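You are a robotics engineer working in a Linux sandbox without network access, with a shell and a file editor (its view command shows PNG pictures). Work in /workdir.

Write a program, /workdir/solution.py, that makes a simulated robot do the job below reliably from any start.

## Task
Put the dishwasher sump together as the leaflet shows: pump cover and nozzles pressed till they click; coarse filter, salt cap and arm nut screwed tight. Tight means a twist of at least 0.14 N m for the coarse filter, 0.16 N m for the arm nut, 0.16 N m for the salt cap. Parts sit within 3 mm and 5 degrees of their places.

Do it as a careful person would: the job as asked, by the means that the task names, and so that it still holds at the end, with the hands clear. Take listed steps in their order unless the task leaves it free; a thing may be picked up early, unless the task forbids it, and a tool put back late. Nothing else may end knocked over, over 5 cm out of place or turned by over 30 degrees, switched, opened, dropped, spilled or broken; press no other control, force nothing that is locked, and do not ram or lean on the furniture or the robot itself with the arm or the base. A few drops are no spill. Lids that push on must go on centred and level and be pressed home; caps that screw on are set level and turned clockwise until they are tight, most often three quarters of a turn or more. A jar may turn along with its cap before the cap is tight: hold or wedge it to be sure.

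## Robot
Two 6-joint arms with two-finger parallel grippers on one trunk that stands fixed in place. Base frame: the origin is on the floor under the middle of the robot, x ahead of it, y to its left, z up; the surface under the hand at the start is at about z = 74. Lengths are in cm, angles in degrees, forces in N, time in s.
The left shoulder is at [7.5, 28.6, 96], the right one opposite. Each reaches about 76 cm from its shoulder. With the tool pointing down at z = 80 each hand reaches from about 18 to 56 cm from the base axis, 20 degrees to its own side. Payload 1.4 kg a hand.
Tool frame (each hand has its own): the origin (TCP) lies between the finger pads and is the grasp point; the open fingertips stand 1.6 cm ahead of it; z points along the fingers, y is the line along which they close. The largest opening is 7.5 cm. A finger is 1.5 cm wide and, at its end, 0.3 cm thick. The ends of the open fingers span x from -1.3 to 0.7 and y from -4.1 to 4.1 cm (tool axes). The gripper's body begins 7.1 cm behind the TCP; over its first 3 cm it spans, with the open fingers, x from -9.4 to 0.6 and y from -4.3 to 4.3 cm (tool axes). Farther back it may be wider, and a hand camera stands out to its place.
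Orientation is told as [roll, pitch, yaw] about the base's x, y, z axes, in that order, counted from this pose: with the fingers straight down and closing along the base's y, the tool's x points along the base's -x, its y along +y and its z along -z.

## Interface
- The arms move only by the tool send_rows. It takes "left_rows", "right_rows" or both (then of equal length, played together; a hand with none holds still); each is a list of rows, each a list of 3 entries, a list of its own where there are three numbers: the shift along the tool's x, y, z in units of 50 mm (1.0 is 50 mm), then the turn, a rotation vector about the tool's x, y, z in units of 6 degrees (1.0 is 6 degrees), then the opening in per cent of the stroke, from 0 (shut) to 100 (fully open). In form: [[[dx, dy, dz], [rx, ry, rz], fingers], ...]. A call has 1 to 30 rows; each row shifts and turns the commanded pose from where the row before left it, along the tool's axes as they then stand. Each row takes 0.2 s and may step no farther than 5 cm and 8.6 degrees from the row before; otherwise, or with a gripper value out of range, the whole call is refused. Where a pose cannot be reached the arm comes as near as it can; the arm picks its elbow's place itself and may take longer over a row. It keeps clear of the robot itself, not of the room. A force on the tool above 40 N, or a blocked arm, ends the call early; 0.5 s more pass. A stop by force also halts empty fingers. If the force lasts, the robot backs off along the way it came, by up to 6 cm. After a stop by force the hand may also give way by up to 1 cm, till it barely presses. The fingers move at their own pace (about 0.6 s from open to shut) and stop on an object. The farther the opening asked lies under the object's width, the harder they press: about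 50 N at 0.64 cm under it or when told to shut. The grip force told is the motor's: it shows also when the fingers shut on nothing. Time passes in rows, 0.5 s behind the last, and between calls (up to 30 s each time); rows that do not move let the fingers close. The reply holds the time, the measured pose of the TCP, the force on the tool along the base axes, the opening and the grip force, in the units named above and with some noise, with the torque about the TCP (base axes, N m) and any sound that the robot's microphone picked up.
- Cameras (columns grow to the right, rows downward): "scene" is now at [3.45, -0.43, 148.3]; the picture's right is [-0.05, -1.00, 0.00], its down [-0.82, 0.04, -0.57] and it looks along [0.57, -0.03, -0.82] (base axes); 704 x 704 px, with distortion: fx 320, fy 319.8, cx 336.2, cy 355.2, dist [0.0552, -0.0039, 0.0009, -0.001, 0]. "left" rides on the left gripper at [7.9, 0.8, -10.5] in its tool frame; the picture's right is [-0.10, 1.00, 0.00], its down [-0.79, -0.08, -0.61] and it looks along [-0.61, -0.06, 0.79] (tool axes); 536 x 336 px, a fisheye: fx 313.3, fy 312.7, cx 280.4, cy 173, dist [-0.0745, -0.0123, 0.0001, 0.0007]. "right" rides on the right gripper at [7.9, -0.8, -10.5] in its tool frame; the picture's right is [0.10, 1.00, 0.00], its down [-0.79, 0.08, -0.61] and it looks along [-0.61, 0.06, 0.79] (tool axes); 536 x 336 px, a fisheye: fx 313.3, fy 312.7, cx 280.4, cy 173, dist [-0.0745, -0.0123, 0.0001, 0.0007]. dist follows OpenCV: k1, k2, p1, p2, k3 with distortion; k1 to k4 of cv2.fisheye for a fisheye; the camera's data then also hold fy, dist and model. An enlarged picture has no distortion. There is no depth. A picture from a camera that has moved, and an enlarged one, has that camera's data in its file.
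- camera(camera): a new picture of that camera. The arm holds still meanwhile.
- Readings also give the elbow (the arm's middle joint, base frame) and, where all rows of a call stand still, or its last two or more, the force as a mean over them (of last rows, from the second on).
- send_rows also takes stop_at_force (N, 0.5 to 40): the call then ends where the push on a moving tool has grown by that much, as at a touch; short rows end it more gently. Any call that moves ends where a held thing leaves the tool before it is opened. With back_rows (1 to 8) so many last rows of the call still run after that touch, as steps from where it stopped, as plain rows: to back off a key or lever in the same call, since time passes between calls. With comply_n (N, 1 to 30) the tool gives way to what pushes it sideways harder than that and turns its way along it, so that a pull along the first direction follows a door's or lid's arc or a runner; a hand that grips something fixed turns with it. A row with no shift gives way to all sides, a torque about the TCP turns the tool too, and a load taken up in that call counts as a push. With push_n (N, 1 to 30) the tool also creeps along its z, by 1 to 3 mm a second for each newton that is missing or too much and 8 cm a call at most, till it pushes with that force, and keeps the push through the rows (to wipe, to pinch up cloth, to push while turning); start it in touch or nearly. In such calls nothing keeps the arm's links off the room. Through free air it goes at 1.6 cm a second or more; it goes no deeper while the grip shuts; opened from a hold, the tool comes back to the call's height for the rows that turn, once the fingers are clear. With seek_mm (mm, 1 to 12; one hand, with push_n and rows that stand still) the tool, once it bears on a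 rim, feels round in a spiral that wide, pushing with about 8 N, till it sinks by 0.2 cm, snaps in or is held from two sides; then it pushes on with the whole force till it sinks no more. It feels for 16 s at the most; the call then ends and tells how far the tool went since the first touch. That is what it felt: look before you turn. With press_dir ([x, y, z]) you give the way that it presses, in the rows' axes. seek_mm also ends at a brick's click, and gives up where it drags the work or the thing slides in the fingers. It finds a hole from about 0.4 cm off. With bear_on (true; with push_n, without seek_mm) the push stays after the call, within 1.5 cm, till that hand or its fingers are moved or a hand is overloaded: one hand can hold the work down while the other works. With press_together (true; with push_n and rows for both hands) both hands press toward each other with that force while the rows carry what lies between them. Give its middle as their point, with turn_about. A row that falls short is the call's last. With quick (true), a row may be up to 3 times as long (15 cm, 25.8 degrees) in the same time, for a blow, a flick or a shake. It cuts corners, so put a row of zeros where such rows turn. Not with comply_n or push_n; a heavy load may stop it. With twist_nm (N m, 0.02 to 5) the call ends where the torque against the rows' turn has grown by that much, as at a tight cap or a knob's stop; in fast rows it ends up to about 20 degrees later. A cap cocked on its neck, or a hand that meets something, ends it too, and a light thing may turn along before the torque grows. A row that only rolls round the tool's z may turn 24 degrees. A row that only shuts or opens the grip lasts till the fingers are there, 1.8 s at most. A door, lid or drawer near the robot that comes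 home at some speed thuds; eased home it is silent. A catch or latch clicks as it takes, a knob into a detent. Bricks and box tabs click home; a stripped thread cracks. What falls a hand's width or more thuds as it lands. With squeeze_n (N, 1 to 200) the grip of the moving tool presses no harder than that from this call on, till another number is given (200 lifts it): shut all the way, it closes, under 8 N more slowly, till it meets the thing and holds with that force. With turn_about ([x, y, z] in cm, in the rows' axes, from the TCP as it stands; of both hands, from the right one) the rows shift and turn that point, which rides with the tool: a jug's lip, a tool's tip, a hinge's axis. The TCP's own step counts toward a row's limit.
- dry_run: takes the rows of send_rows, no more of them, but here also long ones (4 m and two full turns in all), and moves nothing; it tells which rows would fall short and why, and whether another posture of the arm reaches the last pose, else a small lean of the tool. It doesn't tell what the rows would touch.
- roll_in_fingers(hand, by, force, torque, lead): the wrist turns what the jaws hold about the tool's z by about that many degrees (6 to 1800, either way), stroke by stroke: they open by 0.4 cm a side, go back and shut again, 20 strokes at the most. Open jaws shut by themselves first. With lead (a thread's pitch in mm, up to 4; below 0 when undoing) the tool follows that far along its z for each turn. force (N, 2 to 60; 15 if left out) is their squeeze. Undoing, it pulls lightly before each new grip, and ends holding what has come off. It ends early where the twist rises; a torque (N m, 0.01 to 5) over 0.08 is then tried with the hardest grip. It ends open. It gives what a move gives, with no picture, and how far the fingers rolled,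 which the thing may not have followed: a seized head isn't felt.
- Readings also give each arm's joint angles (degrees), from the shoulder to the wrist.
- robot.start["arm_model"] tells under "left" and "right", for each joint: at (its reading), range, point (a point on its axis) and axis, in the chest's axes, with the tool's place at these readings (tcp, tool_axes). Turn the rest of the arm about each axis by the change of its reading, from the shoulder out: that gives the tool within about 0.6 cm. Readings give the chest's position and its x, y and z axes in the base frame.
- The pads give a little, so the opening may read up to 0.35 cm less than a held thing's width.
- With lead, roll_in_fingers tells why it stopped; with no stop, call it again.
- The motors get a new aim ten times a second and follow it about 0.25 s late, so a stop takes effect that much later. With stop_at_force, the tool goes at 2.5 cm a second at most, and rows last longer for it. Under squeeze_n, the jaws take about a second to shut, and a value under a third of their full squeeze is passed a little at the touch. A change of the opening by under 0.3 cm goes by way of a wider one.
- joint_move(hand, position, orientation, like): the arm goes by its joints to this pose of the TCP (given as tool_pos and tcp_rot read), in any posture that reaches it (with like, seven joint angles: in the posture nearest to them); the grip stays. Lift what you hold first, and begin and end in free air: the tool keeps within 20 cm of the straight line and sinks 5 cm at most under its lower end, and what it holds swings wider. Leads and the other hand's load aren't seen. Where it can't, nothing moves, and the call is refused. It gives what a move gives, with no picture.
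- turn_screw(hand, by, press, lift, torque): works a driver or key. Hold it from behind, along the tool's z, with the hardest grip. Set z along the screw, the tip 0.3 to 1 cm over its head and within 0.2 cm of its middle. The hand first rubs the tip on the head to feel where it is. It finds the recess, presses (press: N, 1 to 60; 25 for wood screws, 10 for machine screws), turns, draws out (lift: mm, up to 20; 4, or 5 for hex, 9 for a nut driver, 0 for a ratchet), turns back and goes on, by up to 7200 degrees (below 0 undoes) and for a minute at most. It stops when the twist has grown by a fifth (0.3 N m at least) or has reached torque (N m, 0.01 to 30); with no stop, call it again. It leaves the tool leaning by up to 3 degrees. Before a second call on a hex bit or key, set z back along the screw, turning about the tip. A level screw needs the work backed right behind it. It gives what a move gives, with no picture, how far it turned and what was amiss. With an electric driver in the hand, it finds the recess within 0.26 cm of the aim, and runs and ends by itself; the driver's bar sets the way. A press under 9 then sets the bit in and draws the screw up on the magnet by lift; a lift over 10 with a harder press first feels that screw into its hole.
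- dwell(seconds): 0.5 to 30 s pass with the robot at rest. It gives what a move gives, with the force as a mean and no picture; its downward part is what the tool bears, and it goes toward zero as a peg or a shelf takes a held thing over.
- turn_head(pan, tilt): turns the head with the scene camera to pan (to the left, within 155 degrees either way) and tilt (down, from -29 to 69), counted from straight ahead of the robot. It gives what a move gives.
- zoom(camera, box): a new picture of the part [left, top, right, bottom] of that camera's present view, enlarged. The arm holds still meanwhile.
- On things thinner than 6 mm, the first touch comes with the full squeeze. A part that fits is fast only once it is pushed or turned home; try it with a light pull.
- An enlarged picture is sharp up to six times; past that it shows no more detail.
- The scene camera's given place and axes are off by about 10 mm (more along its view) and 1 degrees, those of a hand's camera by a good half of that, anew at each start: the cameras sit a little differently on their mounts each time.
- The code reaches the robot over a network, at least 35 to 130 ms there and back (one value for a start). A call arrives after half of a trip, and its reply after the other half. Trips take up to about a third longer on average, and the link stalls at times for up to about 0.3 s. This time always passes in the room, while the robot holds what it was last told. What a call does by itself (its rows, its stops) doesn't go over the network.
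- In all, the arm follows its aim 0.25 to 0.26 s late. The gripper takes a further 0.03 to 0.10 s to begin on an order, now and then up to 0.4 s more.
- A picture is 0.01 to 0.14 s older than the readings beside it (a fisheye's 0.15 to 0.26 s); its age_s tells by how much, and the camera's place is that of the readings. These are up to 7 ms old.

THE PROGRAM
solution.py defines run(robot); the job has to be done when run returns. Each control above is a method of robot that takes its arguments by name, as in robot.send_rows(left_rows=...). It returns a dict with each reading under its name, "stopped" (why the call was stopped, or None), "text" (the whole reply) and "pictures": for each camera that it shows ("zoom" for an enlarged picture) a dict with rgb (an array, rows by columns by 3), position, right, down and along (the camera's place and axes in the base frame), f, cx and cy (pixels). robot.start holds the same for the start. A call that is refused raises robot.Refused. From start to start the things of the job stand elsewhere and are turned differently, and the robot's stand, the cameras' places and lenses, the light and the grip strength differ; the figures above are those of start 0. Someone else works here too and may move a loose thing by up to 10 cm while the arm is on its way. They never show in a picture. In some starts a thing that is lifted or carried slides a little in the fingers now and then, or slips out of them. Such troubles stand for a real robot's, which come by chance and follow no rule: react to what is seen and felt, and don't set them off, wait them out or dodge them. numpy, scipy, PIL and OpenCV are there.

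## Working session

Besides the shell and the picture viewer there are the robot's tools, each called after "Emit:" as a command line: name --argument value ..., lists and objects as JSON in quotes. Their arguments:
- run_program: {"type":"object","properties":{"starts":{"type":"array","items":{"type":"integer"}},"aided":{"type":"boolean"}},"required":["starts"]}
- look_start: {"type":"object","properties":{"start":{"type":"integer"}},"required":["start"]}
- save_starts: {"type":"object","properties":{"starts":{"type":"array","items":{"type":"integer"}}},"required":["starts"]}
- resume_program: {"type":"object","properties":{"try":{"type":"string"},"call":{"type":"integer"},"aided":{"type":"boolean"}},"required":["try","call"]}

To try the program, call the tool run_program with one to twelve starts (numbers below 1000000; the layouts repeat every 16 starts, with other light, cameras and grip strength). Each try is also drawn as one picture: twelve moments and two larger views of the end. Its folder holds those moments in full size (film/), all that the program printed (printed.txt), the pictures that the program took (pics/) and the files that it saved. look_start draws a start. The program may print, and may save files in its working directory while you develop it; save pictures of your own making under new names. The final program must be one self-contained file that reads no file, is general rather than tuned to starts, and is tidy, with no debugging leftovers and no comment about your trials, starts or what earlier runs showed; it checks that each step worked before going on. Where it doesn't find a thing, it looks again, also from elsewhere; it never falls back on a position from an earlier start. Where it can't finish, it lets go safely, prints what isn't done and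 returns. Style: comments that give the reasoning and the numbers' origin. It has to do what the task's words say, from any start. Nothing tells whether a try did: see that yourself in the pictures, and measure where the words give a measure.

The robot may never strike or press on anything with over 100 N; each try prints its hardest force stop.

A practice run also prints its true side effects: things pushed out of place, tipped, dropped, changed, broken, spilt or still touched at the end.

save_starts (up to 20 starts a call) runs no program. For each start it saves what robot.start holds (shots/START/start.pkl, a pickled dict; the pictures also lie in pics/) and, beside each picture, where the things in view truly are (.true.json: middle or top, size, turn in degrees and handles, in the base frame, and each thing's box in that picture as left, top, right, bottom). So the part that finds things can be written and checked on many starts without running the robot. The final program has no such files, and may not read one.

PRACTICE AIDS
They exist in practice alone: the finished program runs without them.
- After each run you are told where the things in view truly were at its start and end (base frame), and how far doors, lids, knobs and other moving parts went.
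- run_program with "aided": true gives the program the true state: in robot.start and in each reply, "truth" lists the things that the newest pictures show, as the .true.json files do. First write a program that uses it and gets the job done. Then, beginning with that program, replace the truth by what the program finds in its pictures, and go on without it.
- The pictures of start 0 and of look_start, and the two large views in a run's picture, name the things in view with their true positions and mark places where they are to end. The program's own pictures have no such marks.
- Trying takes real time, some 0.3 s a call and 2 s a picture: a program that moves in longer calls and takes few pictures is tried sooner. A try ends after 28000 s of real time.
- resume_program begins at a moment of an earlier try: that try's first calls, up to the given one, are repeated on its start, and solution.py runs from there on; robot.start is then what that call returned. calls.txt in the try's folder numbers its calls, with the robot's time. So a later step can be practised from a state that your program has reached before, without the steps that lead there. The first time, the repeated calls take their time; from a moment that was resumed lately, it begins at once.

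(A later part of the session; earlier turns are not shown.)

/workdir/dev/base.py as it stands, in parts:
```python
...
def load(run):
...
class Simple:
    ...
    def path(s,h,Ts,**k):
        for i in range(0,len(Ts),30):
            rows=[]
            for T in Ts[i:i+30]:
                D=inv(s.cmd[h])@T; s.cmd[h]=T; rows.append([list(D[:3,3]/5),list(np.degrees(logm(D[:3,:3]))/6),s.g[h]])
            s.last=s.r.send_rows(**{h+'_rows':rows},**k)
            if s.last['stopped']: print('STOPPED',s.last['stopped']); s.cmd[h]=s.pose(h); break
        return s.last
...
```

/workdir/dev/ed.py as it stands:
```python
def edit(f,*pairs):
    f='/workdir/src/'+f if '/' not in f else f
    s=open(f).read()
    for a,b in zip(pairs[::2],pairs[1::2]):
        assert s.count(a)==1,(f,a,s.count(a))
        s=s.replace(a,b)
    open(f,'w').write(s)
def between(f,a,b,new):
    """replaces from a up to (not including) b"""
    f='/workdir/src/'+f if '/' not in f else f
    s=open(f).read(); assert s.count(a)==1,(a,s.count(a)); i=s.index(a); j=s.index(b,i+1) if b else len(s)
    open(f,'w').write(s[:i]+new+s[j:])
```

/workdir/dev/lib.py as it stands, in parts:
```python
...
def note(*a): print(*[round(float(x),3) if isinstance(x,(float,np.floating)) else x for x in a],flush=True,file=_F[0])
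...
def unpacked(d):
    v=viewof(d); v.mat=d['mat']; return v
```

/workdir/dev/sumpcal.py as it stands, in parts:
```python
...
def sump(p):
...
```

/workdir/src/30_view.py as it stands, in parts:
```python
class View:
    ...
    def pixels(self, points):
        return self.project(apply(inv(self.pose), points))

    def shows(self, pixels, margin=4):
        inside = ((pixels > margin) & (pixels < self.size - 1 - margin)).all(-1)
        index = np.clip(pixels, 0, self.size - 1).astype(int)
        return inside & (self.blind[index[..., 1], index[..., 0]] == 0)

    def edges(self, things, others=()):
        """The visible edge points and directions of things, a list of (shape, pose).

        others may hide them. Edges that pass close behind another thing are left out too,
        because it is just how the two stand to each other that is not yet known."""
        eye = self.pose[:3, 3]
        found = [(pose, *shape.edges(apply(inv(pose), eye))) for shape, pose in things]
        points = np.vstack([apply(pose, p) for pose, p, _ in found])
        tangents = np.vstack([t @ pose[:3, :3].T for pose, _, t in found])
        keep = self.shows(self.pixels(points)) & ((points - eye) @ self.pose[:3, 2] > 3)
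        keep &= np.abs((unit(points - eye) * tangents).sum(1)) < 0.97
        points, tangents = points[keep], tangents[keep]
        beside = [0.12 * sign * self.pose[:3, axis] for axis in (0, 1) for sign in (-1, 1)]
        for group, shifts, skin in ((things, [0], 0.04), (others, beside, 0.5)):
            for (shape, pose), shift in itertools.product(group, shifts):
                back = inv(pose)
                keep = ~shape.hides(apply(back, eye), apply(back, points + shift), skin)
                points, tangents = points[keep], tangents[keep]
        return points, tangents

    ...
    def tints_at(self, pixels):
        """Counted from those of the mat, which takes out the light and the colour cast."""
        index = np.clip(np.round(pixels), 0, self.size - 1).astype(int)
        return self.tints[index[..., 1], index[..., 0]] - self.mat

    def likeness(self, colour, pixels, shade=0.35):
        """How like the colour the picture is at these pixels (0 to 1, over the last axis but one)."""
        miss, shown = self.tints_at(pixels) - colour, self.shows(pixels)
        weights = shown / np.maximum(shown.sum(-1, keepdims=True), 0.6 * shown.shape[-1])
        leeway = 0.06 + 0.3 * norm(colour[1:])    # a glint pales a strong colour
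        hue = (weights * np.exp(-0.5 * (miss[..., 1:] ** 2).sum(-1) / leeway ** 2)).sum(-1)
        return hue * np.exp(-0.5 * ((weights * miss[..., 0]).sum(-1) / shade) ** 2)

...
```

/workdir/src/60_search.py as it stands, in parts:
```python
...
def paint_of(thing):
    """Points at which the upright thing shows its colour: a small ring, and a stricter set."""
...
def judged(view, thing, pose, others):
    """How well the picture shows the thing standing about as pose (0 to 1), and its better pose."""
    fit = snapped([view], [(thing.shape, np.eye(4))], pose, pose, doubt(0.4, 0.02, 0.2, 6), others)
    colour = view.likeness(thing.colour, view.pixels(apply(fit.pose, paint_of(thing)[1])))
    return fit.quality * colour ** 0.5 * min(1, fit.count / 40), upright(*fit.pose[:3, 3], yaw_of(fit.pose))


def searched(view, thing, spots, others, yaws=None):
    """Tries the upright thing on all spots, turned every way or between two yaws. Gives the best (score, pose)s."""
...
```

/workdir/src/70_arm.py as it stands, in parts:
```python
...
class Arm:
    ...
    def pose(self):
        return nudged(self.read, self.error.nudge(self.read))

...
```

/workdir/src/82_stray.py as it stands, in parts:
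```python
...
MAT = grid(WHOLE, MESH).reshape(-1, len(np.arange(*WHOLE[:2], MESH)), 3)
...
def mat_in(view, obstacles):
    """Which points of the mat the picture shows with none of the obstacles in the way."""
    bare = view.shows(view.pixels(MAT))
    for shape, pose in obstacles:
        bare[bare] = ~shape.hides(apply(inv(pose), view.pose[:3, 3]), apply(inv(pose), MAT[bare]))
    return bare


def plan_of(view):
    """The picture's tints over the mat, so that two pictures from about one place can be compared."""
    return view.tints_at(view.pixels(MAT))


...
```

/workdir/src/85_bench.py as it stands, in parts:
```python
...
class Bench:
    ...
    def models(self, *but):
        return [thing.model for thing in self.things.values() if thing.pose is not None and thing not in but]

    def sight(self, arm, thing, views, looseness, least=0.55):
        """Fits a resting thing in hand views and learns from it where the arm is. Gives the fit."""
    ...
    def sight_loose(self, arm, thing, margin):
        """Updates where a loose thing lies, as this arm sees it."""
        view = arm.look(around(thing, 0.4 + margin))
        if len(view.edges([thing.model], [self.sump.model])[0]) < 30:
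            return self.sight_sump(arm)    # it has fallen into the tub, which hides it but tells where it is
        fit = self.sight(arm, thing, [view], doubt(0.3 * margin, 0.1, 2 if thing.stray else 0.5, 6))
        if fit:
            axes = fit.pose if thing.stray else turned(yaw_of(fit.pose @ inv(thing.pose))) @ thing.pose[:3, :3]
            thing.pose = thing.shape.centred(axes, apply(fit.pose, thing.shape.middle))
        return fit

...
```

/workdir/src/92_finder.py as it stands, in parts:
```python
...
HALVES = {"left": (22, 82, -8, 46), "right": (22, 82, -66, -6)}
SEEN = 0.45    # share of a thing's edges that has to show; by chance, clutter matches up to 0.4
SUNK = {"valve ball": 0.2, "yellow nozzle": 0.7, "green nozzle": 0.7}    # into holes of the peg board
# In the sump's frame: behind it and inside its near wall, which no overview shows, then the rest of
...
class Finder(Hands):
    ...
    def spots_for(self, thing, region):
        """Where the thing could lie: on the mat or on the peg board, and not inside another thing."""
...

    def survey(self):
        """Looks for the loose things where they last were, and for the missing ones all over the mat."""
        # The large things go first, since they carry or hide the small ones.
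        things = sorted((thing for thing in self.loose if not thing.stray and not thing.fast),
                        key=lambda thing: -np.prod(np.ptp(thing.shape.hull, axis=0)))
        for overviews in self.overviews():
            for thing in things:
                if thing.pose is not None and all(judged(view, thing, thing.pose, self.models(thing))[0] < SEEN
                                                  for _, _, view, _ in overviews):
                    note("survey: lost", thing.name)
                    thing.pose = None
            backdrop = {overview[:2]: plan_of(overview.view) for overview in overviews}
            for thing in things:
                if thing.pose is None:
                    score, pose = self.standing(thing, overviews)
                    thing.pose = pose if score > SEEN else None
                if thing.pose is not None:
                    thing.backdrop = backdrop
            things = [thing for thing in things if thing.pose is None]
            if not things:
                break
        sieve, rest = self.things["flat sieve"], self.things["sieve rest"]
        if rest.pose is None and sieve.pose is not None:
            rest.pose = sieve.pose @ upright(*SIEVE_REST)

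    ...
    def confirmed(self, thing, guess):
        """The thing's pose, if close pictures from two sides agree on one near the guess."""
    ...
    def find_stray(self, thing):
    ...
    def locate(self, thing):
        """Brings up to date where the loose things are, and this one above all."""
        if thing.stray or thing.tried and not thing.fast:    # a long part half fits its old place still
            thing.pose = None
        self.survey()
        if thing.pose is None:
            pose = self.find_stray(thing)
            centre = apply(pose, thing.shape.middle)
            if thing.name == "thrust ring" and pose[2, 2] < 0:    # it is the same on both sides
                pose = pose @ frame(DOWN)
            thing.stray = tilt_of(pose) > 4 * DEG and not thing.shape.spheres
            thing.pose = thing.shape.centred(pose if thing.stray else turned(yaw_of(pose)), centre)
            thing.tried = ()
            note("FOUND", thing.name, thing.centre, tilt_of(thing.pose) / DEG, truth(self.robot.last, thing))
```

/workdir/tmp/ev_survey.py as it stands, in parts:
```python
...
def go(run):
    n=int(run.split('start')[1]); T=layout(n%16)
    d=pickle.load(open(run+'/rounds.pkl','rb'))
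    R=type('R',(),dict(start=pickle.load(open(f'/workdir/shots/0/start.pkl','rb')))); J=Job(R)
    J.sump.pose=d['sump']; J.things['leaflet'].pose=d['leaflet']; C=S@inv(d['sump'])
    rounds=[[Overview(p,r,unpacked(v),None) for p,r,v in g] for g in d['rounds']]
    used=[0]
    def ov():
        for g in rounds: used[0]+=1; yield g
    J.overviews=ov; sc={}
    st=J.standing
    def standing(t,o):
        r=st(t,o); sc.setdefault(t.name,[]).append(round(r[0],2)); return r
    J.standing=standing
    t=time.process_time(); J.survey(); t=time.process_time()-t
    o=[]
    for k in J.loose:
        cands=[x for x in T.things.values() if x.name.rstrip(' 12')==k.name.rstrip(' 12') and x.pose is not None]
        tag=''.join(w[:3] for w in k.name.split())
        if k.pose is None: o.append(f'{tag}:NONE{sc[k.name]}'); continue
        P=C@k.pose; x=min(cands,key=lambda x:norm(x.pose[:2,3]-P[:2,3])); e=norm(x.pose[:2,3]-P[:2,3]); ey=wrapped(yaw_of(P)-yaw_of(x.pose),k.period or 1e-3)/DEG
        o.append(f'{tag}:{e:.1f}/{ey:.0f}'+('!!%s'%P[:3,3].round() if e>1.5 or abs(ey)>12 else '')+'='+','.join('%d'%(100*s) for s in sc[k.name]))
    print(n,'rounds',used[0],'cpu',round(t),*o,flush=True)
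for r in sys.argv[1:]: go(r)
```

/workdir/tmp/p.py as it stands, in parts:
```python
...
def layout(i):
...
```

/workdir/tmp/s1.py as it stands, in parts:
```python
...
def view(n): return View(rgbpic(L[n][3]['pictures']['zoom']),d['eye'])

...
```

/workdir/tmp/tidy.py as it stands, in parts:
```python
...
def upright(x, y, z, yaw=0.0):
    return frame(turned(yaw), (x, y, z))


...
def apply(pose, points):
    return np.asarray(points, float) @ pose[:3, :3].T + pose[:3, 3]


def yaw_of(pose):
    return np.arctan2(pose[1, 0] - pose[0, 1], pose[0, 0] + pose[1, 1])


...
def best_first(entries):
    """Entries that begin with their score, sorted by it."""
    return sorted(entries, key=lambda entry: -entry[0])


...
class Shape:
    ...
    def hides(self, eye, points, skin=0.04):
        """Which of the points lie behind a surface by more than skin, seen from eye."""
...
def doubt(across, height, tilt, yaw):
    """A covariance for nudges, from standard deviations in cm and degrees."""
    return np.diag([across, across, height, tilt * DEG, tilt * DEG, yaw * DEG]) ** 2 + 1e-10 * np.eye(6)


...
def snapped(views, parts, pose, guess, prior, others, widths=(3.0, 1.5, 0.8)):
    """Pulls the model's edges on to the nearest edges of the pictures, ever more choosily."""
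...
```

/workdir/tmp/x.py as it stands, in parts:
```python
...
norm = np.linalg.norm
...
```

```bash
cd /workdir; cat > tmp/ev2.py <<'E'
import sys; sys.path.insert(0,'/workdir/tmp')
from p import *
S=upright(48.98,-7.23,74,-np.pi/2)
acc=collections.defaultdict(list)
for run in sorted(glob.glob('runs/036_*')):
    n=int(run.split('start')[1]); T=layout(n%16)
    d=pickle.load(open(run+'/rounds.pkl','rb')); C=S@inv(d['sump'])
    V=[(p,r,unpacked(v)) for g in d['rounds'] for p,r,v in g]
    if n==0: print([round(v.f) for _,_,v in V])
    for _,_,v in V: v.pose=C@v.pose
    for k in T.loose:
        for i,(p,r,v) in enumerate(V):
            if k.pose is None or not(r[0]<=k.pose[0,3]<r[1] and r[2]<=k.pose[1,3]<r[3]): continue
            fit=snapped([v],[(k.shape,np.eye(4))],k.pose,k.pose,doubt(0.4,0.02,0.2,6),T.models(k))
            px=v.pixels(apply(fit.pose,paint_of(k)[1]))
            if v.shows(px).mean()<.7: continue
            acc[k.name].append((n,p,fit.quality,v.likeness(k.colour,px),fit.count,*(v.tints_at(px)[v.shows(px)].mean(0)-k.colour)))
for k,a in acc.items():
    a=np.array(a); print(k,len(a),'q',np.percentile(a[:,2],[0,10,50]),'col',np.percentile(a[:,3],[0,10,50]),'n',a[:,4].min(),'miss',a[:,5:].mean(0),a[:,5:].std(0))
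print(np.array(acc['salt cap'])[:6]); print(np.array(acc['flat sieve'])[:,:4].T)
E
python tmp/ev2.py
```

```text
[213, 289, 594, 638, 343, 304, 580, 594, 410, 321, 693, 463, 205, 334, 533, 605]
peg board 24 q [0.77 0.87 0.96] col [0.61 0.74 0.95] n 300.0 miss [-0.09 -0.01  0.03] [0.08 0.01 0.03]
valve ball 24 q [0.91 0.93 0.98] col [0.47 0.59 0.84] n 71.0 miss [-0.2  -0.03  0.08] [0.1  0.03 0.07]
pump impeller 24 q [0.75 0.8  0.85] col [0.47 0.72 0.84] n 251.0 miss [-0.17  0.02  0.  ] [0.11 0.01 0.01]
pump cover 21 q [0.67 0.69 0.73] col [0.89 0.92 0.97] n 270.0 miss [-0.02  0.02  0.  ] [0.07 0.01 0.01]
flat sieve 24 q [0.76 0.79 0.83] col [0.45 0.62 0.81] n 1149.0 miss [ 0.05 -0.01  0.04] [0.17 0.02 0.03]
fine filter 24 q [0.76 0.82 0.86] col [0.42 0.48 0.81] n 407.0 miss [ 0.06  0.13 -0.07] [0.11 0.1  0.06]
coarse filter 24 q [0.68 0.74 0.77] col [0.58 0.68 0.9 ] n 534.0 miss [-0.12  0.01  0.01] [0.15 0.   0.01]
salt cap 23 q [0.7  0.72 0.77] col [0.35 0.67 0.89] n 307.0 miss [-0.09  0.01  0.01] [0.09 0.1  0.01]
thrust ring 24 q [0.79 0.79 0.86] col [0.4  0.56 0.72] n 182.0 miss [-0.24  0.03 -0.02] [0.09 0.01 0.01]
nozzle arm 22 q [0.79 0.82 0.85] col [0.56 0.6  0.76] n 376.0 miss [-0.25  0.01  0.  ] [0.09 0.   0.  ]
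arm nut 24 q [0.81 0.85 0.88] col [0.58 0.68 0.78] n 192.0 miss [-0.1   0.03 -0.04] [0.13 0.01 0.02]
green nozzle 1 24 q [0.66 0.69 0.76] col [0.36 0.4  0.57] n 177.0 miss [-0.13  0.18  0.03] [0.07 0.08 0.04]
green nozzle 2 24 q [0.66 0.7  0.77] col [0.16 0.29 0.75] n 180.0 miss [-0.15  0.17  0.03] [0.1  0.1  0.04]
yellow nozzle 1 24 q [0.7  0.72 0.76] col [0.17 0.27 0.72] n 181.0 miss [-0.24  0.01  0.23] [0.11 0.01 0.16]
yellow nozzle 2 24 q [0.7  0.71 0.78] col [0.34 0.48 0.71] n 179.0 miss [-0.2   0.01  0.21] [0.08 0.01 0.12]
[[   0.      1.      0.74    0.35  361.      0.09    0.27    0.  ]
 [   1.      0.      0.77    0.98  361.     -0.03    0.01    0.01]
 [   1.      1.      0.77    0.56  358.      0.08    0.2     0.02]
 [   2.      0.      0.81    0.9   365.     -0.09   -0.06    0.02]
 [   2.      1.      0.79    0.93  360.     -0.1    -0.04    0.02]
 [2003.      0.      0.76    0.89  362.     -0.08   -0.07    0.01]]
[[     0.        0.        1.        1.        2.        2.     2003.     2003.     3001.     3001.     3004.     3004.   456780.   456780.        5.        5.
  567891.   567891.        6.        6.        7.        7.   890124.   890124.  ]
 [     0.        1.        0.        1.        0.        1.        0.        1.        0.        1.        0.        1.        0.        1.        0.        1.
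       0.        1.        0.        1.        0.        1.        0.        1.  ]
 [     0.84      0.85      0.81      0.81      0.85      0.84      0.81      0.85      0.84      0.84      0.85      0.82      0.82      0.79      0.78      0.76
       0.78      0.81      0.84      0.89      0.81      0.83      0.86      0.83]
 [     0.63      0.96      0.49      0.86      0.82      0.92      0.86      0.66      0.73      0.89      0.61      0.95      0.8       0.88      0.66      0.89
       0.86      0.96      0.81      0.79      0.45      0.96      0.72      0.8 ]]
```

```bash
cd /workdir; cat > tmp/z.py <<'E'
import sys; sys.path.insert(0,'/workdir/dev')
from base import *
L=load('runs/036_start0'); lens=L[0][3]['pictures']
for n,name,k,r in L:
    if name=='zoom' and n>18:
        p=r['pictures']['zoom']; l=lens[k['camera']]; b=k['box']
        K=np.array([[l['f'],0,l['cx']],[0,l['fy'],l['cy']],[0,0,1]])
        u=cv2.fisheye.undistortPoints(np.array([[[b[0],b[1]],[b[2],b[1]],[b[0],b[3]],[b[2],b[3]],[(b[0]+b[2])/2,(b[1]+b[3])/2]]],float),K,np.array(l['dist']))[0]
        print(n,b,round(p['f']),'x',np.array([-p['cx'],536-p['cx']])/p['f'],'y',np.array([-p['cy'],536-p['cy']])/p['f'],'| corners',u.min(0),u.max(0))
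E
python tmp/z.py | head -12; grep -n "def look" -A22 src/70_arm.py; grep -n "mat_in\|judged" src/*.py
```

```text
19 [32, 0, 349, 318] 289 x [-1.56  0.3 ] y [-1.06  0.8 ] | corners [-1.52 -1.06] [0.26 0.8 ]
20 [64, 64, 264, 263] 594 x [-0.95 -0.05] y [-0.5  0.4] | corners [-0.95 -0.48] [-0.05  0.39]
21 [143, 27, 364, 248] 638 x [-0.54  0.31] y [-0.57  0.27] | corners [-0.54 -0.57] [0.3  0.27]
23 [372, 77, 510, 216] 730 x [0.3  1.04] y [-0.49  0.24] | corners [ 0.31 -0.44] [1.04 0.18]
24 [90, 0, 437, 336] 343 x [-0.89  0.67] y [-0.81  0.75] | corners [-0.89 -0.81] [0.67 0.74]
25 [248, 0, 536, 288] 304 x [-0.12  1.64] y [-1.14  0.63] | corners [-0.12 -1.11] [1.64 0.6 ]
26 [119, 31, 353, 265] 580 x [-0.66  0.27] y [-0.58  0.35] | corners [-0.65 -0.58] [0.26 0.35]
27 [258, 55, 475, 272] 594 x [-0.08  0.82] y [-0.5   0.41] | corners [-0.08 -0.5 ] [0.82 0.41]
30 [130, 46, 334, 250] 693 x [-0.58  0.19] y [-0.49  0.28] | corners [-0.58 -0.49] [0.19 0.28]
31 [116, 0, 423, 307] 410 x [-0.72  0.59] y [-0.76  0.55] | corners [-0.72 -0.76] [0.59 0.54]
32 [273, 0, 536, 263] 321 x [-0.03  1.64] y [-1.17  0.5 ] | corners [-0.03 -1.11] [1.64 0.45]
33 [215, 59, 424, 267] 693 x [-0.23  0.54] y [-0.43  0.35] | corners [-0.23 -0.43] [0.54 0.35]
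240:    def look(self, points):
241-        """An enlarged picture of these points, with the hand itself masked out."""
242-        tool = self.pose
243-        local = apply(inv(tool @ self.mount), points)
244-        view = View(zoomed(self.robot, self.side, self.lens, local), tool @ self.mount)
245-        bodies = [list(itertools.product((-10, 0.7), (-9, 9), (-5.8, -9)))]
246-        for side, index in itertools.product((-1, 1), range(len(FINGER) - 1)):
247-            bodies.append([(x, side * (y + self.width / 2), row[0])
248-                           for row in FINGER[index:index + 2] for x in row[1:3] for y in row[3:]])
249-        for body in bodies:
250-            cv2.fillConvexPoly(view.blind, cv2.convexHull(view.pixels(apply(tool, body)).astype(np.int32)), 1)
251-        view.blind, view.mat = cv2.dilate(view.blind, np.ones((7, 7), np.uint8)), self.mat
252-        return view
253-
254-    def find_mount(self):
255-        """Finds where the camera truly sits from how it sees the open fingers."""
256-        tips = list(itertools.product((-3, 1), (-5, 5), (-3, 3)))
257-        view = View(zoomed(self.robot, self.side, self.lens, apply(inv(self.mount), tips)), self.mount)
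258-        prior = doubt(0.5, 0.5, 0.6, 0.6)
259-        prior[:3, :3] += np.outer(self.mount[:3, 2], self.mount[:3, 2])    # 1 cm more along its view
260-        fit = fitted([view], [(finger_outlines(self.width), np.eye(4))], np.eye(4), prior)
261-        note(self.side, "mount", fit.quality)
262-        if fit.quality > 0.6:
src/60_search.py:56:def judged(view, thing, pose, others):
src/60_search.py:87:        found.append(judged(view, thing, upright(*tried[0, 1:]), others))
src/82_stray.py:17:def mat_in(view, obstacles):
src/82_stray.py:32:    columns, rows = view.pixels(MAT[mat_in(view, [])]).astype(int).T
src/82_stray.py:42:    patches = mat_in(view, decoys) * ((0.1 + 0.2 * mat_in(view, obstacles) + changed) * alike + 0.15 * changed)
src/92_finder.py:140:                if thing.pose is not None and all(judged(view, thing, thing.pose, self.models(thing))[0] < SEEN
```

```bash
cd /workdir; cat > tmp/e1.py <<'E'
import sys; sys.path.insert(0,'/workdir/dev')
from ed import *
edit('src/30_view.py','''    def edges(self, things, others=()):''','''    def sees(self, points, obstacles):
        """Which of the points the picture shows with none of the obstacles in the way."""
        seen = self.shows(self.pixels(points))
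        for shape, pose in obstacles:
            seen[seen] = ~shape.hides(apply(inv(pose), self.pose[:3, 3]), apply(inv(pose), points[seen]))
        return seen

    def edges(self, things, others=()):''')
edit('src/82_stray.py','''def mat_in(view, obstacles):
    """Which points of the mat the picture shows with none of the obstacles in the way."""
    bare = view.shows(view.pixels(MAT))
    for shape, pose in obstacles:
        bare[bare] = ~shape.hides(apply(inv(pose), view.pose[:3, 3]), apply(inv(pose), MAT[bare]))
    return bare


''','','MAT[mat_in(view, [])]','MAT[view.sees(MAT, [])]',
'''    patches = mat_in(view, decoys) * ((0.1 + 0.2 * mat_in(view, obstacles) + changed) * alike + 0.15 * changed)''',
'''    patches = view.sees(MAT, decoys) * ((0.1 + 0.2 * view.sees(MAT, obstacles) + changed) * alike + 0.15 * changed)''')
edit('src/60_search.py','''def judged(view''','''def in_sight(view, thing, pose, others):
    """The share of the upright thing that would show in the picture."""
    return view.sees(apply(pose, paint_of(thing)[1]), others).mean()


def judged(view''','''    return fit.quality * colour ** 0.5 * min(1, fit.count / 40), upright(*fit.pose[:3, 3], yaw_of(fit.pose))''',
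'''    whole = min(1, fit.count / 40, in_sight(view, thing, fit.pose, others) / 0.6)    # a corner matches anything
    return fit.quality * colour ** 0.3 * whole, upright(*fit.pose[:3, 3], yaw_of(fit.pose))''')
between('src/92_finder.py','''        for overviews in self.overviews():
            for thing in things:
                if thing.pose is not None and all''','''        sieve, rest = self.things["flat sieve"]''','''        merits = {thing: SEEN for thing in things if thing.pose is None}
        for index, overviews in enumerate(self.overviews()):
            backdrop = {overview[:2]: plan_of(overview.view) for overview in overviews}
            for thing in things:
                if index == 0 and thing.pose is not None and self.gone(thing, overviews):
                    note("survey: lost", thing.name)
                    thing.pose, merits[thing] = None, SEEN
            for thing in things:
                if merits.get(thing, 1) < SURE:
                    so_far, thing.pose = (merits[thing], thing.pose), None
                    merits[thing], thing.pose = best_first([so_far, self.standing(thing, overviews)])[0]
                if thing.pose is not None:
                    thing.backdrop = {**thing.backdrop, **backdrop}
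            if min(merits.values(), default=1) >= SURE:
                break
''')
edit('src/92_finder.py','''    def survey(self):''','''    def gone(self, thing, overviews):
        """Whether the thing's place is in sight and the thing is not there."""
        others = self.models(thing)
        views = [view for _, _, view, _ in overviews if in_sight(view, thing, thing.pose, others) > 0.6]
        return views and all(judged(view, thing, thing.pose, others)[0] < SEEN for view in views)

    def survey(self):''','''SEEN = 0.45    # share of a thing's edges that has to show; by chance, clutter matches up to 0.4
''','''# Shares of a thing's edges. By chance, clutter matches 0.4 of them and now and then a little more, so a
# thing that is only just seen is also looked for from elsewhere.
SEEN, SURE = 0.45, 0.62
''')
E
cat dev/ed.py; python tmp/e1.py; grep -n "backdrop" src/*.py; grep -n "class Thing" -B2 -A16 src/50_kit.py
python - <<'E'
import re
s=open('tmp/ev_survey.py').read()
s=s.replace("r=st(t,o); sc.setdefault(t.name,[]).append(round(r[0],2)); return r","""F=best_first([(0,np.eye(4))]+[e for _,region,view,_ in o for e in searched(view,t,J.spots_for(t,region),J.models())]); r=F[0]; sc.setdefault(t.name,[]).append(round(float(r[0]),2))
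        cands=[x for x in T.things.values() if x.name.rstrip(' 12')==t.name.rstrip(' 12') and x.pose is not None]
        f=[e for e in F if min(norm(x.pose[:2,3]-(C@e[1])[:2,3]) for x in cands)>3][0]
        if f[0]>.45: false.append((t.name,round(float(f[0]),2),(C@f[1])[:2,3].round().tolist(),used[0]))
        return r""").replace("sc={}","sc={}; false=[]").replace(",flush=True)",",'FALSE',false,flush=True)")
s=s.replace("o.append(f'{tag}:{e:.1f}/{ey:.0f}'+","o.append(f'{tag}'+(f':{e:.1f}/{ey:.0f}' if e>.5 or abs(ey)>6 else '')+")
open('tmp/ev_survey.py','w').write(s)
E
ls -d runs/036_* | xargs -n6 -P2 python tmp/ev_survey.py
```

```text
def edit(f,*pairs):
    f='/workdir/src/'+f if '/' not in f else f
    s=open(f).read()
    for a,b in zip(pairs[::2],pairs[1::2]):
        assert s.count(a)==1,(f,a,s.count(a))
        s=s.replace(a,b)
    open(f,'w').write(s)
def between(f,a,b,new):
    """replaces from a up to (not including) b"""
    f='/workdir/src/'+f if '/' not in f else f
    s=open(f).read(); assert s.count(a)==1,(a,s.count(a)); i=s.index(a); j=s.index(b,i+1) if b else len(s)
    open(f,'w').write(s[:i]+new+s[j:])
src/50_kit.py:96:    backdrop: dict = dataclasses.field(default_factory=dict)    # the mat, when it last stood there
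src/92_finder.py:148:            backdrop = {overview[:2]: plan_of(overview.view) for overview in overviews}
src/92_finder.py:158:                    thing.backdrop = {**thing.backdrop, **backdrop}
src/92_finder.py:207:                for clue in clues(overview.view, thing, others, self.decoys, thing.backdrop.get(overview[:2]))):
82-
83-@dataclasses.dataclass(eq=False)
84:class Thing:
85-    name: str
86-    shape: Shape
87-    colour: tuple              # as View.tints_at gives it
88-    paint: tuple               # radius and height of a circle on which that colour shows
89-    period: float = 0.0        # the turn after which it looks the same again (0: it is round)
90-    grips: list = ()
91-    clamps: list = ()
92-    pose: np.ndarray = None    # None while it is not known
93-    stray: bool = False        # it is not known to stand upright
94-    fast: bool = False         # it has clicked, or its thread has caught
95-    tried: tuple = ()          # the tool's axes in the grasps that have not got it seated
96-    backdrop: dict = dataclasses.field(default_factory=dict)    # the mat, when it last stood there
97-
98-    @property
99-    def model(self):
100-        return self.shape, self.pose
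456780 rounds 3 cpu 27 pegboa=95 valbal=91 pumimp=73 pumcov=66 flasie=77 finfil=76 coafil=73 salcap=66 thrrin=78 nozarm=71 armnut=78 grenoz1=66 grenoz2=54,0,56 yelnoz1=65 yelnoz2=64 FALSE [('peg board', 0.54, [47.0, -34.0], 1), ('coarse filter', 0.57, [52.0, 5.0], 1), ('nozzle arm', 0.5, [63.0, -6.0], 1), ('pump impeller', 0.55, [50.0, -36.0], 1), ('arm nut', 0.52, [49.0, 8.0], 1), ('valve ball', 0.46, [43.0, -33.0], 1)]
0 rounds 3 cpu 29 pegboa=93 valbal=89 pumimp=71 pumcov=69 flasie=73 finfil=72 coafil=71 salcap=18,0,55 thrrin=78 nozarm=70 armnut=82 grenoz1=67 grenoz2=53,0,0 yelnoz1=64 yelnoz2=64 FALSE [('peg board', 0.52, [43.0, -41.0], 1), ('flat sieve', 0.5, [40.0, 16.0], 1), ('coarse filter', 0.63, [34.0, 18.0], 1), ('nozzle arm', 0.49, [70.0, -11.0], 1), ('pump cover', 0.5, [46.0, 17.0], 1), ('pump impeller', 0.59, [48.0, -37.0], 1), ('arm nut', 0.56, [67.0, 24.0], 1)]
5 rounds 2 cpu 30 pegboa=99 valbal=96 pumimp=84 pumcov=47,70 flasie=69 finfil=68 coafil:0.0/16!![71. 16. 74.]=64 salcap=74 thrrin=85 nozarm=80 armnut=87 grenoz1=80 grenoz2=75 yelnoz1=84 yelnoz2=82 FALSE [('peg board', 0.6, [42.0, -38.0], 1), ('coarse filter', 0.53, [48.0, 6.0], 1), ('nozzle arm', 0.47, [67.0, -10.0], 1), ('pump cover', 0.47, [42.0, 17.0], 1), ('pump impeller', 0.49, [45.0, -38.0], 1), ('arm nut', 0.55, [47.0, -23.0], 1)]
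1 rounds 1 cpu 32 pegboa=98 valbal=95 pumimp=89 pumcov=68 flasie=65 finfil=69 coafil=73 salcap=77 thrrin=83 nozarm=79 armnut=86 grenoz1=75 grenoz2=72 yelnoz1=79 yelnoz2=71 FALSE [('peg board', 0.6, [43.0, -38.0], 1), ('flat sieve', 0.49, [39.0, 22.0], 1), ('coarse filter', 0.59, [34.0, 15.0], 1), ('nozzle arm', 0.45, [66.0, -9.0], 1), ('pump cover', 0.5, [46.0, 14.0], 1), ('pump impeller', 0.59, [42.0, -32.0], 1), ('arm nut', 0.54, [48.0, -22.0], 1)]
567891 rounds 1 cpu 33 pegboa=99 valbal=97 pumimp=82 pumcov:0.0/-21!![73. 21. 74.]=67 flasie=75 finfil=68 coafil=69 salcap=72 thrrin=84 nozarm=76 armnut=85 grenoz1=75 grenoz2=66 yelnoz1=81 yelnoz2=67 FALSE [('peg board', 0.57, [37.0, -42.0], 1), ('coarse filter', 0.55, [44.0, 6.0], 1), ('nozzle arm', 0.51, [75.0, -2.0], 1), ('pump cover', 0.5, [76.0, 7.0], 1), ('pump impeller', 0.55, [39.0, -36.0], 1), ('arm nut', 0.51, [48.0, -23.0], 1)]
2 rounds 1 cpu 31 pegboa=98 valbal=98 pumimp=83 pumcov=70 flasie=80 finfil=71 coafil=73 salcap=79 thrrin=88 nozarm=74 armnut=86 grenoz1=76 grenoz2=72 yelnoz1=77 yelnoz2=70 FALSE [('peg board', 0.6, [42.0, -33.0], 1), ('flat sieve', 0.51, [39.0, 16.0], 1), ('coarse filter', 0.55, [47.0, 6.0], 1), ('nozzle arm', 0.53, [63.0, -32.0], 1), ('pump cover', 0.49, [72.0, 1.0], 1), ('pump impeller', 0.52, [45.0, -34.0], 1), ('arm nut', 0.52, [48.0, 9.0], 1), ('thrust ring', 0.55, [72.0, 3.0], 1)]
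6 rounds 1 cpu 28 pegboa=95 valbal=95 pumimp=85 pumcov=75 flasie=79 finfil=70 coafil=78 salcap=78 thrrin=91 nozarm=86 armnut=88 grenoz1=85 grenoz2=76 yelnoz1=85 yelnoz2=82 FALSE [('peg board', 0.58, [38.0, -41.0], 1), ('coarse filter', 0.53, [43.0, 6.0], 1), ('nozzle arm', 0.46, [54.0, -39.0], 1), ('pump impeller', 0.53, [67.0, -1.0], 1), ('arm nut', 0.59, [49.0, 21.0], 1)]
2003 rounds 1 cpu 32 pegboa=98 valbal=95 pumimp=83 pumcov=69 flasie=77 finfil=73 coafil=75 salcap=73 thrrin=85 nozarm=74 armnut=80 grenoz1=74 grenoz2=71 yelnoz1=78 yelnoz2=69 FALSE [('peg board', 0.55, [37.0, -42.0], 1), ('coarse filter', 0.56, [44.0, 6.0], 1), ('nozzle arm', 0.52, [74.0, -8.0], 1), ('pump impeller', 0.55, [39.0, -36.0], 1), ('arm nut', 0.58, [49.0, -23.0], 1)]
7 rounds 2 cpu 37 pegboa=93 valbal=97 pumimp=86 pumcov=71 flasie=54,82 finfil=65 coafil=70 salcap=77 thrrin=83 nozarm=82 armnut=91 grenoz1=79 grenoz2=75 yelnoz1=88 yelnoz2=74 FALSE [('peg board', 0.59, [41.0, -35.0], 1), ('coarse filter', 0.52, [43.0, 6.0], 1), ('nozzle arm', 0.52, [62.0, -37.0], 1), ('pump cover', 0.48, [47.0, 17.0], 1), ('pump impeller', 0.56, [44.0, -38.0], 1), ('arm nut', 0.63, [47.0, -23.0], 1), ('thrust ring', 0.48, [76.0, -17.0], 1)]
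3001 rounds 2 cpu 32 pegboa=90 valbal=95 pumimp=84 pumcov=53,69 flasie=77 finfil=75 coafil=77 salcap=77 thrrin=85 nozarm=78 armnut=87 grenoz1=82 grenoz2=72 yelnoz1=86 yelnoz2=84 FALSE [('peg board', 0.54, [40.0, -36.0], 1), ('coarse filter', 0.56, [43.0, 6.0], 1), ('nozzle arm', 0.54, [74.0, -13.0], 1), ('pump cover', 0.48, [75.0, 7.0], 1), ('pump impeller', 0.58, [76.0, 8.0], 1), ('arm nut', 0.59, [49.0, 8.0], 1), ('thrust ring', 0.47, [76.0, 8.0], 1)]
890124 rounds 3 cpu 32 pegboa=94 valbal=98 pumimp=79 pumcov=73 flasie=78 finfil=80 coafil=77 salcap=71 thrrin=83 nozarm=74 armnut=79 grenoz1=73 grenoz2=57,0,60 yelnoz1=70 yelnoz2=67 FALSE [('peg board', 0.57, [47.0, -34.0], 1), ('coarse filter', 0.61, [52.0, 6.0], 1), ('nozzle arm', 0.54, [63.0, -6.0], 1), ('pump impeller', 0.64, [49.0, -36.0], 1), ('arm nut', 0.64, [47.0, -23.0], 1), ('thrust ring', 0.48, [81.0, 1.0], 1)]
3004 rounds 3 cpu 31 pegboa=94 valbal=91 pumimp=76 pumcov=69 flasie=73 finfil=74 coafil=74 salcap=68 thrrin=78 nozarm=68 armnut=80 grenoz1=62 grenoz2=51,0,51 yelnoz1=67 yelnoz2=63 FALSE [('peg board', 0.53, [45.0, -40.0], 1), ('coarse filter', 0.56, [45.0, 6.0], 1), ('nozzle arm', 0.51, [64.0, -6.0], 1), ('pump impeller', 0.63, [50.0, -36.0], 1), ('arm nut', 0.55, [47.0, -23.0], 1)]
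```

```bash
cd /workdir; sed -n 100,175p src/50_kit.py; grep -n ATTEMPTS src/*.py
```

```text
        return self.shape, self.pose

    @property
    def centre(self):
        return apply(self.pose, self.shape.middle)


def make_kit():
    def lathe(spacing, profile, *faint):
        return Shape(spacing).lathe(profile, faint=faint)

    impeller = lathe(0.1, [(1.8, 0.05), (1.8, 0.28), (0.7, 0.28), (0.7, 2), (0.33, 2), (0.33, 0.05), (1.8, 0.05)], 2, 6)
    cover = lathe(0.15, [(0, 1.66), (2.55, 1.66), (2.55, 0.1), (2.88, 0.1), (2.88, 1.66), (2.88, 1.86),
                         (2.78, 1.98), (0, 1.98)], 1).box(1.78, 0.24, 1.98, 3.1)
    fine = lathe(0.15, [(2.46, 0.16), (2.46, 5.02), (2.835, 5.02), (2.835, 6), (2.248, 6), (2.025, 5.81),
                        (2.025, 0)], 1, 6)
    cap = lathe(0.12, [(0, 1.32), (2.01, 1.32), (2.01, 0.11), (2.12, 0.03), (2.448, 0.03), (2.448, 1.31),
                       (2.438, 1.647), (2.29, 1.8), (0, 1.8)])
    ring = lathe(0.1, [(1.3, 0.08), (1.3, 0.8), (0.733, 0.8), (0.733, 0)], 3)
    nut = lathe(0.1, [(0.533, 0.08), (0.91, 0.08), (0.91, 0.47), (1.494, 0.47), (1.494, 1.5), (0.533, 1.5),
                      (0.533, 0.08)], 6)
    things = [
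        Thing("sump", sump_shape(), (-0.2, 0.13, 0.11), (6.9, DECK), 2 * np.pi),
        Thing("leaflet", leaflet_shape(), (0.22, 0.12, 0.08), (7, 13.3), 2 * np.pi),
        Thing("peg board", Shape(0.3).box(10.5, 6.2, 0, 1.3), (0.13, 0.31, -0.21), (5.5, 1.3), np.pi),
        Thing("sieve rest", Shape(0.3).box(5.75, 5, 0, 1.4), (0.13, 0.31, -0.21), (4, 1.4), np.pi),
        Thing("valve ball", Shape(0.08).sphere(0.9, 0.9), (-0.29, 0.8, -0.66), (0.4, 1.1), 0,
              [Grip(1.8, 0.45)], [Clamp(1.8, 0.9)]),
        Thing("pump impeller", impeller, (0.11, 0.15, 0.07), (1.2, 0.5), 0,
              [Grip(1.4, 1.25)], [Clamp(1.4, 1.4), Clamp(3.6, 0.2)]),
        Thing("pump cover", cover, (0.43, 0.14, 0.09), (2.3, 1.93), np.pi,
              [Grip(3.6, 2.15, RIB_ENDS), Grip(5.8, 0.5, seats=False)], [Clamp(5.8, 1.1)]),
        Thing("flat sieve", sieve_shape(), (-0.4, 0.16, 0.09), (5, 0.28), 2 * np.pi,
              [Grip(5.9, 0.45, PAST_SIEVE), Grip(5.9, 0.45, seats=False)]),
        Thing("fine filter", fine, (-0.27, -0.34, 0.6), (2.5, 6), 0,
              [Grip(5.67, 5.25)], [Clamp(4.92, 3.2), Clamp(4.92, 1), Clamp(5.67, 5.5)]),
        Thing("coarse filter", coarse_filter_shape(), (-0.28, 0.1, 0.15), (1.6, 6), np.pi,
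              [Grip(4.0, 6.35, RIB_ENDS), Grip(0.75, 6.35, RIB_SIDES), Grip(4.8, 5.15, seats=False)],
              [Clamp(3.6, 3.7), Clamp(3.6, 1), Clamp(4.8, 5.75)]),
        Thing("salt cap", cap, (-0.03, -0.42, 0.15), (1.7, 1.8), 0,
              [Grip(4.9, 0.4)], [Clamp(4.9, 0.9)]),
        Thing("thrust ring", ring, (0.51, 0.15, 0.09), (1.03, 0.8), 0,
              [Grip(2.55, 0.15)], [Clamp(2.55, 0.4)]),
        Thing("nozzle arm", nozzle_arm_shape(), (0.18, 0.11, 0.15), (1.05, 1.9), np.pi, [Grip(3.35, 1.45)],
              [Clamp(width, 0.7, across, x) for width, across in ((2.55, "y"), (1.4, "z")) for x in (-6, -3, 3, 6)]),
        Thing("arm nut", nut, (-0.67, 0.13, 0.16), (1.0, 1.5), 0,
              [Grip(2.95, 0.58)], [Clamp(2.95, 0.9)])]
    for name, colour in (("yellow", (0.3, 0.31, -1.03)), ("green", (-0.07, -0.44, -0.34))):
        things += [Thing(f"{name} nozzle {number}", nozzle_shape(), colour, (0.5, 1.7), 0,
                         [Grip(1.5, 0.9)], [Clamp(1.5, 1.3), Clamp(1.95, 1, "z")]) for number in (1, 2)]
    return {thing.name: thing for thing in things}


# place: of the seated part, in the frame of its mate; gates: how high above that place it is when
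# its foot meets a rim that it has to pass; thread: how high it is where its thread starts;
# lead: how far a turn draws it down; hole: the point of the part that meets the rims.
Step = collections.namedtuple("Step", "part place gates clicks thread lead mate hole",
                              defaults=(False, 0, 0, "sump", (0, 0, 0)))

# The leaflet's steps, in its order. The outer nozzles go last: each nozzle steers the freely
# turning arm while it is held, and the outer ones do that with the longer lever.
STEPS = [
    Step("valve ball", (*BALL_SEAT, 1.6), (0.5,)),
    Step("pump impeller", (*PUMP, FLOOR), (1.7,)),
    Step("pump cover", (*PUMP, 1.8), (0.6,), clicks=True),
    Step("flat sieve", (*STUD, DECK), (8.0, 3.8), hole=(*np.subtract(SPINDLE, STUD), 0)),
    Step("fine filter", (*STUD, 1.4), (5.0, 0.5)),
    Step("coarse filter", (*STUD, 1.9), (5.5, 1.05), thread=0.7, lead=0.3),
    Step("salt cap", (*NECK, 5.3), (1.3,), thread=0.65, lead=0.4),
    Step("thrust ring", (*SPINDLE, 9.0), (4.2, 2.9)),
    Step("nozzle arm", (*SPINDLE, 9.8), (3.4, 2.1)),
    Step("arm nut", (*SPINDLE, 11.9), (1.3,), thread=0.9, lead=0.15),
    *(Step(f"{colour} nozzle {number}", (side * hole, 0, 0.64), (0.7,), clicks=True, mate="nozzle arm")
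      for colour, hole in (("green", INNER_HOLE), ("yellow", OUTER_HOLE)) for number, side in ((1, -1), (2, 1)))]
src/95_job.py:9:ATTEMPTS = 8
src/95_job.py:319:        for attempt in range(ATTEMPTS):
```

```bash
cd /workdir; cat > tmp/e2.py <<'E'
import sys; sys.path.insert(0,'/workdir/dev')
from ed import *
edit('50_kit.py','''    stray: bool = False        # it is not''','''    merit: float = 0.0         # how well a picture bore that out
    stray: bool = False        # it is not''','''    @property
    def centre(self):''','''    @property
    def doubtful(self):
        """The sump and the leaflet have grey clutter that matches up to two thirds of a grey thing."""
        return self.merit < (0.66 if norm(self.colour[1:]) < 0.25 else 0.5)

    @property
    def centre(self):''')
between('92_finder.py','''        merits = {thing: SEEN''','''        sieve, rest = self.things["flat sieve"]''','''        sought = None
        for overviews in self.overviews():
            if sought is None:
                sought = [thing for thing in things if thing.pose is None or self.gone(thing, overviews)]
                note("survey: sought", [thing.name for thing in sought])
                for thing in sought:
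                    thing.merit, thing.pose = SEEN, None
            for thing in sought:
                so_far, thing.pose = (thing.merit, thing.pose), None
                thing.merit, thing.pose = best_first([so_far, self.standing(thing, overviews)])[0]
            backdrop = {overview[:2]: plan_of(overview.view) for overview in overviews}
            for thing in things:
                if not thing.doubtful:
                    thing.backdrop.update(backdrop)
            sought = [thing for thing in sought if thing.doubtful]
            if not sought:
                break
''')
between('92_finder.py','# Shares of a thing','SUNK = ','''SEEN = 0.45    # share of a thing's edges that has to show; on the bare mat chance gives up to 0.4
''')
edit('92_finder.py','''        if thing.pose is None:
            pose = self.find_stray(thing)
''','''        if thing.pose is None or thing.doubtful:
            guess, thing.pose = thing.pose, None
            pose = None if guess is None else self.confirmed(thing, guess)
            if pose is None:
                pose = self.find_stray(thing)
''','''            thing.tried = ()
            note("FOUND"''','''            thing.merit, thing.tried = 1.0, ()
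            note("FOUND"''')
edit('85_bench.py','''        fit = self.sight(arm, thing, [view], doubt(0.3 * margin, 0.1, 2 if thing.stray else 0.5, 6))''',
'''        swing = np.clip(25 * margin / thing.shape.reach, 6, 13) if thing.period else 6    # from afar a rib hardly shows
        fit = self.sight(arm, thing, [view], doubt(0.3 * margin, 0.1, 2 if thing.stray else 0.5, swing))''')
E
python tmp/e2.py; cat src/00_head.txt; python dev/build.py tmp/x.py; ls -d runs/036_start{0,5,7,3004} | xargs -n2 -P2 python tmp/ev_survey.py | sed 's/FALSE.*//'; cp dev/full.py solution.py
```

```text
"""Puts the dishwasher sump together in the order of its leaflet.

Every part has a small model of its edges and its colour. The scene camera finds the parts; the
hand cameras then fit the same models to close pictures of the part, of the part in the fingers,
and of the sump. The arms' readings are off by millimetres and degrees, so each sighting also
teaches the arm its error there. Parts are lowered in stages, pressed until a click is heard or
screwed until the twist stops the hand, and each is looked at on its seat before the next is taken.
"""
import collections
import contextlib
import dataclasses
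import functools
import itertools

import cv2
import numpy as np
from scipy.linalg import block_diag
from scipy.spatial.transform import Rotation

unused []
undefined ['trouble']
long [] 2270 lines
0 rounds 3 cpu 35 pegboa=93 valbal=89 pumimp=71 pumcov=69 flasie=73 finfil=72 coafil=71 salcap=18,0,55 thrrin=78 nozarm=70 armnut=82 grenoz1=67 grenoz2=53 yelnoz1=64 yelnoz2=64 
5 rounds 2 cpu 41 pegboa=99 valbal=96 pumimp=84 pumcov=47,70 flasie=69 finfil=68 coafil=64,72 salcap=74 thrrin=85 nozarm=80 armnut=87 grenoz1=80 grenoz2=75 yelnoz1=84 yelnoz2=82 
3004 rounds 1 cpu 37 pegboa=94 valbal=91 pumimp=76 pumcov=69 flasie=73 finfil=74 coafil=74 salcap=68 thrrin=78 nozarm=68 armnut=80 grenoz1=62 grenoz2=51 yelnoz1=67 yelnoz2=63 
7 rounds 2 cpu 43 pegboa=93 valbal=97 pumimp=86 pumcov=71 flasie=54,82 finfil=65 coafil=70 salcap=77 thrrin=83 nozarm=82 armnut=91 grenoz1=79 grenoz2=75 yelnoz1=88 yelnoz2=74 
```

```bash
cd /workdir; python - <<'E'
import glob,pickle,collections
d=collections.defaultdict(list)
for f in glob.glob('shots/*/start.pkl'):
    n=int(f.split('/')[1]); s=pickle.load(open(f,'rb')); d[n%16].append((n,'' if 'head pan, tilt' in s else 'NOHEAD'))
for k in sorted(d): print(k,*[f'{n}{h}' for n,h in sorted(d[k])])
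E
python - <<'E'
import sys; sys.path.insert(0,'/workdir/dev')
from ed import *
between('/workdir/src/00_head.txt','Every part has','"""\nimport','''Every part has a small model of its edges and its colour. Overviews from the head, or from the raised
hands if there is no head, find the parts; the hand cameras then fit the same models to close pictures
of the part, of the part in the fingers, and of the sump. The arms' readings are off by millimetres and
degrees, so each sighting also teaches the arm its error there. Parts are lowered in stages, pressed
until a click is heard or screwed until the twist stops the hand, and each is looked at on its seat
before the next is taken.
''')
E
```

```text
0 0 3008 100000
1 1 3009 123457 200001
2 2 1506 51234 300002
3 3 2003NOHEAD 400003 567891NOHEAD
4 4
5 5 501 1205 789013
6 6 678902
7 7 903
8 8 10008 234568
9 9 3001NOHEAD 20009
10 10 3002 30010
11 11 3003 40011
12 12 300 1004 3004NOHEAD 60012 456780NOHEAD 890124NOHEAD
13 13 3005 70013
14 14 702 3006 80014
15 15 1807 3007 90015 345679 999935
```

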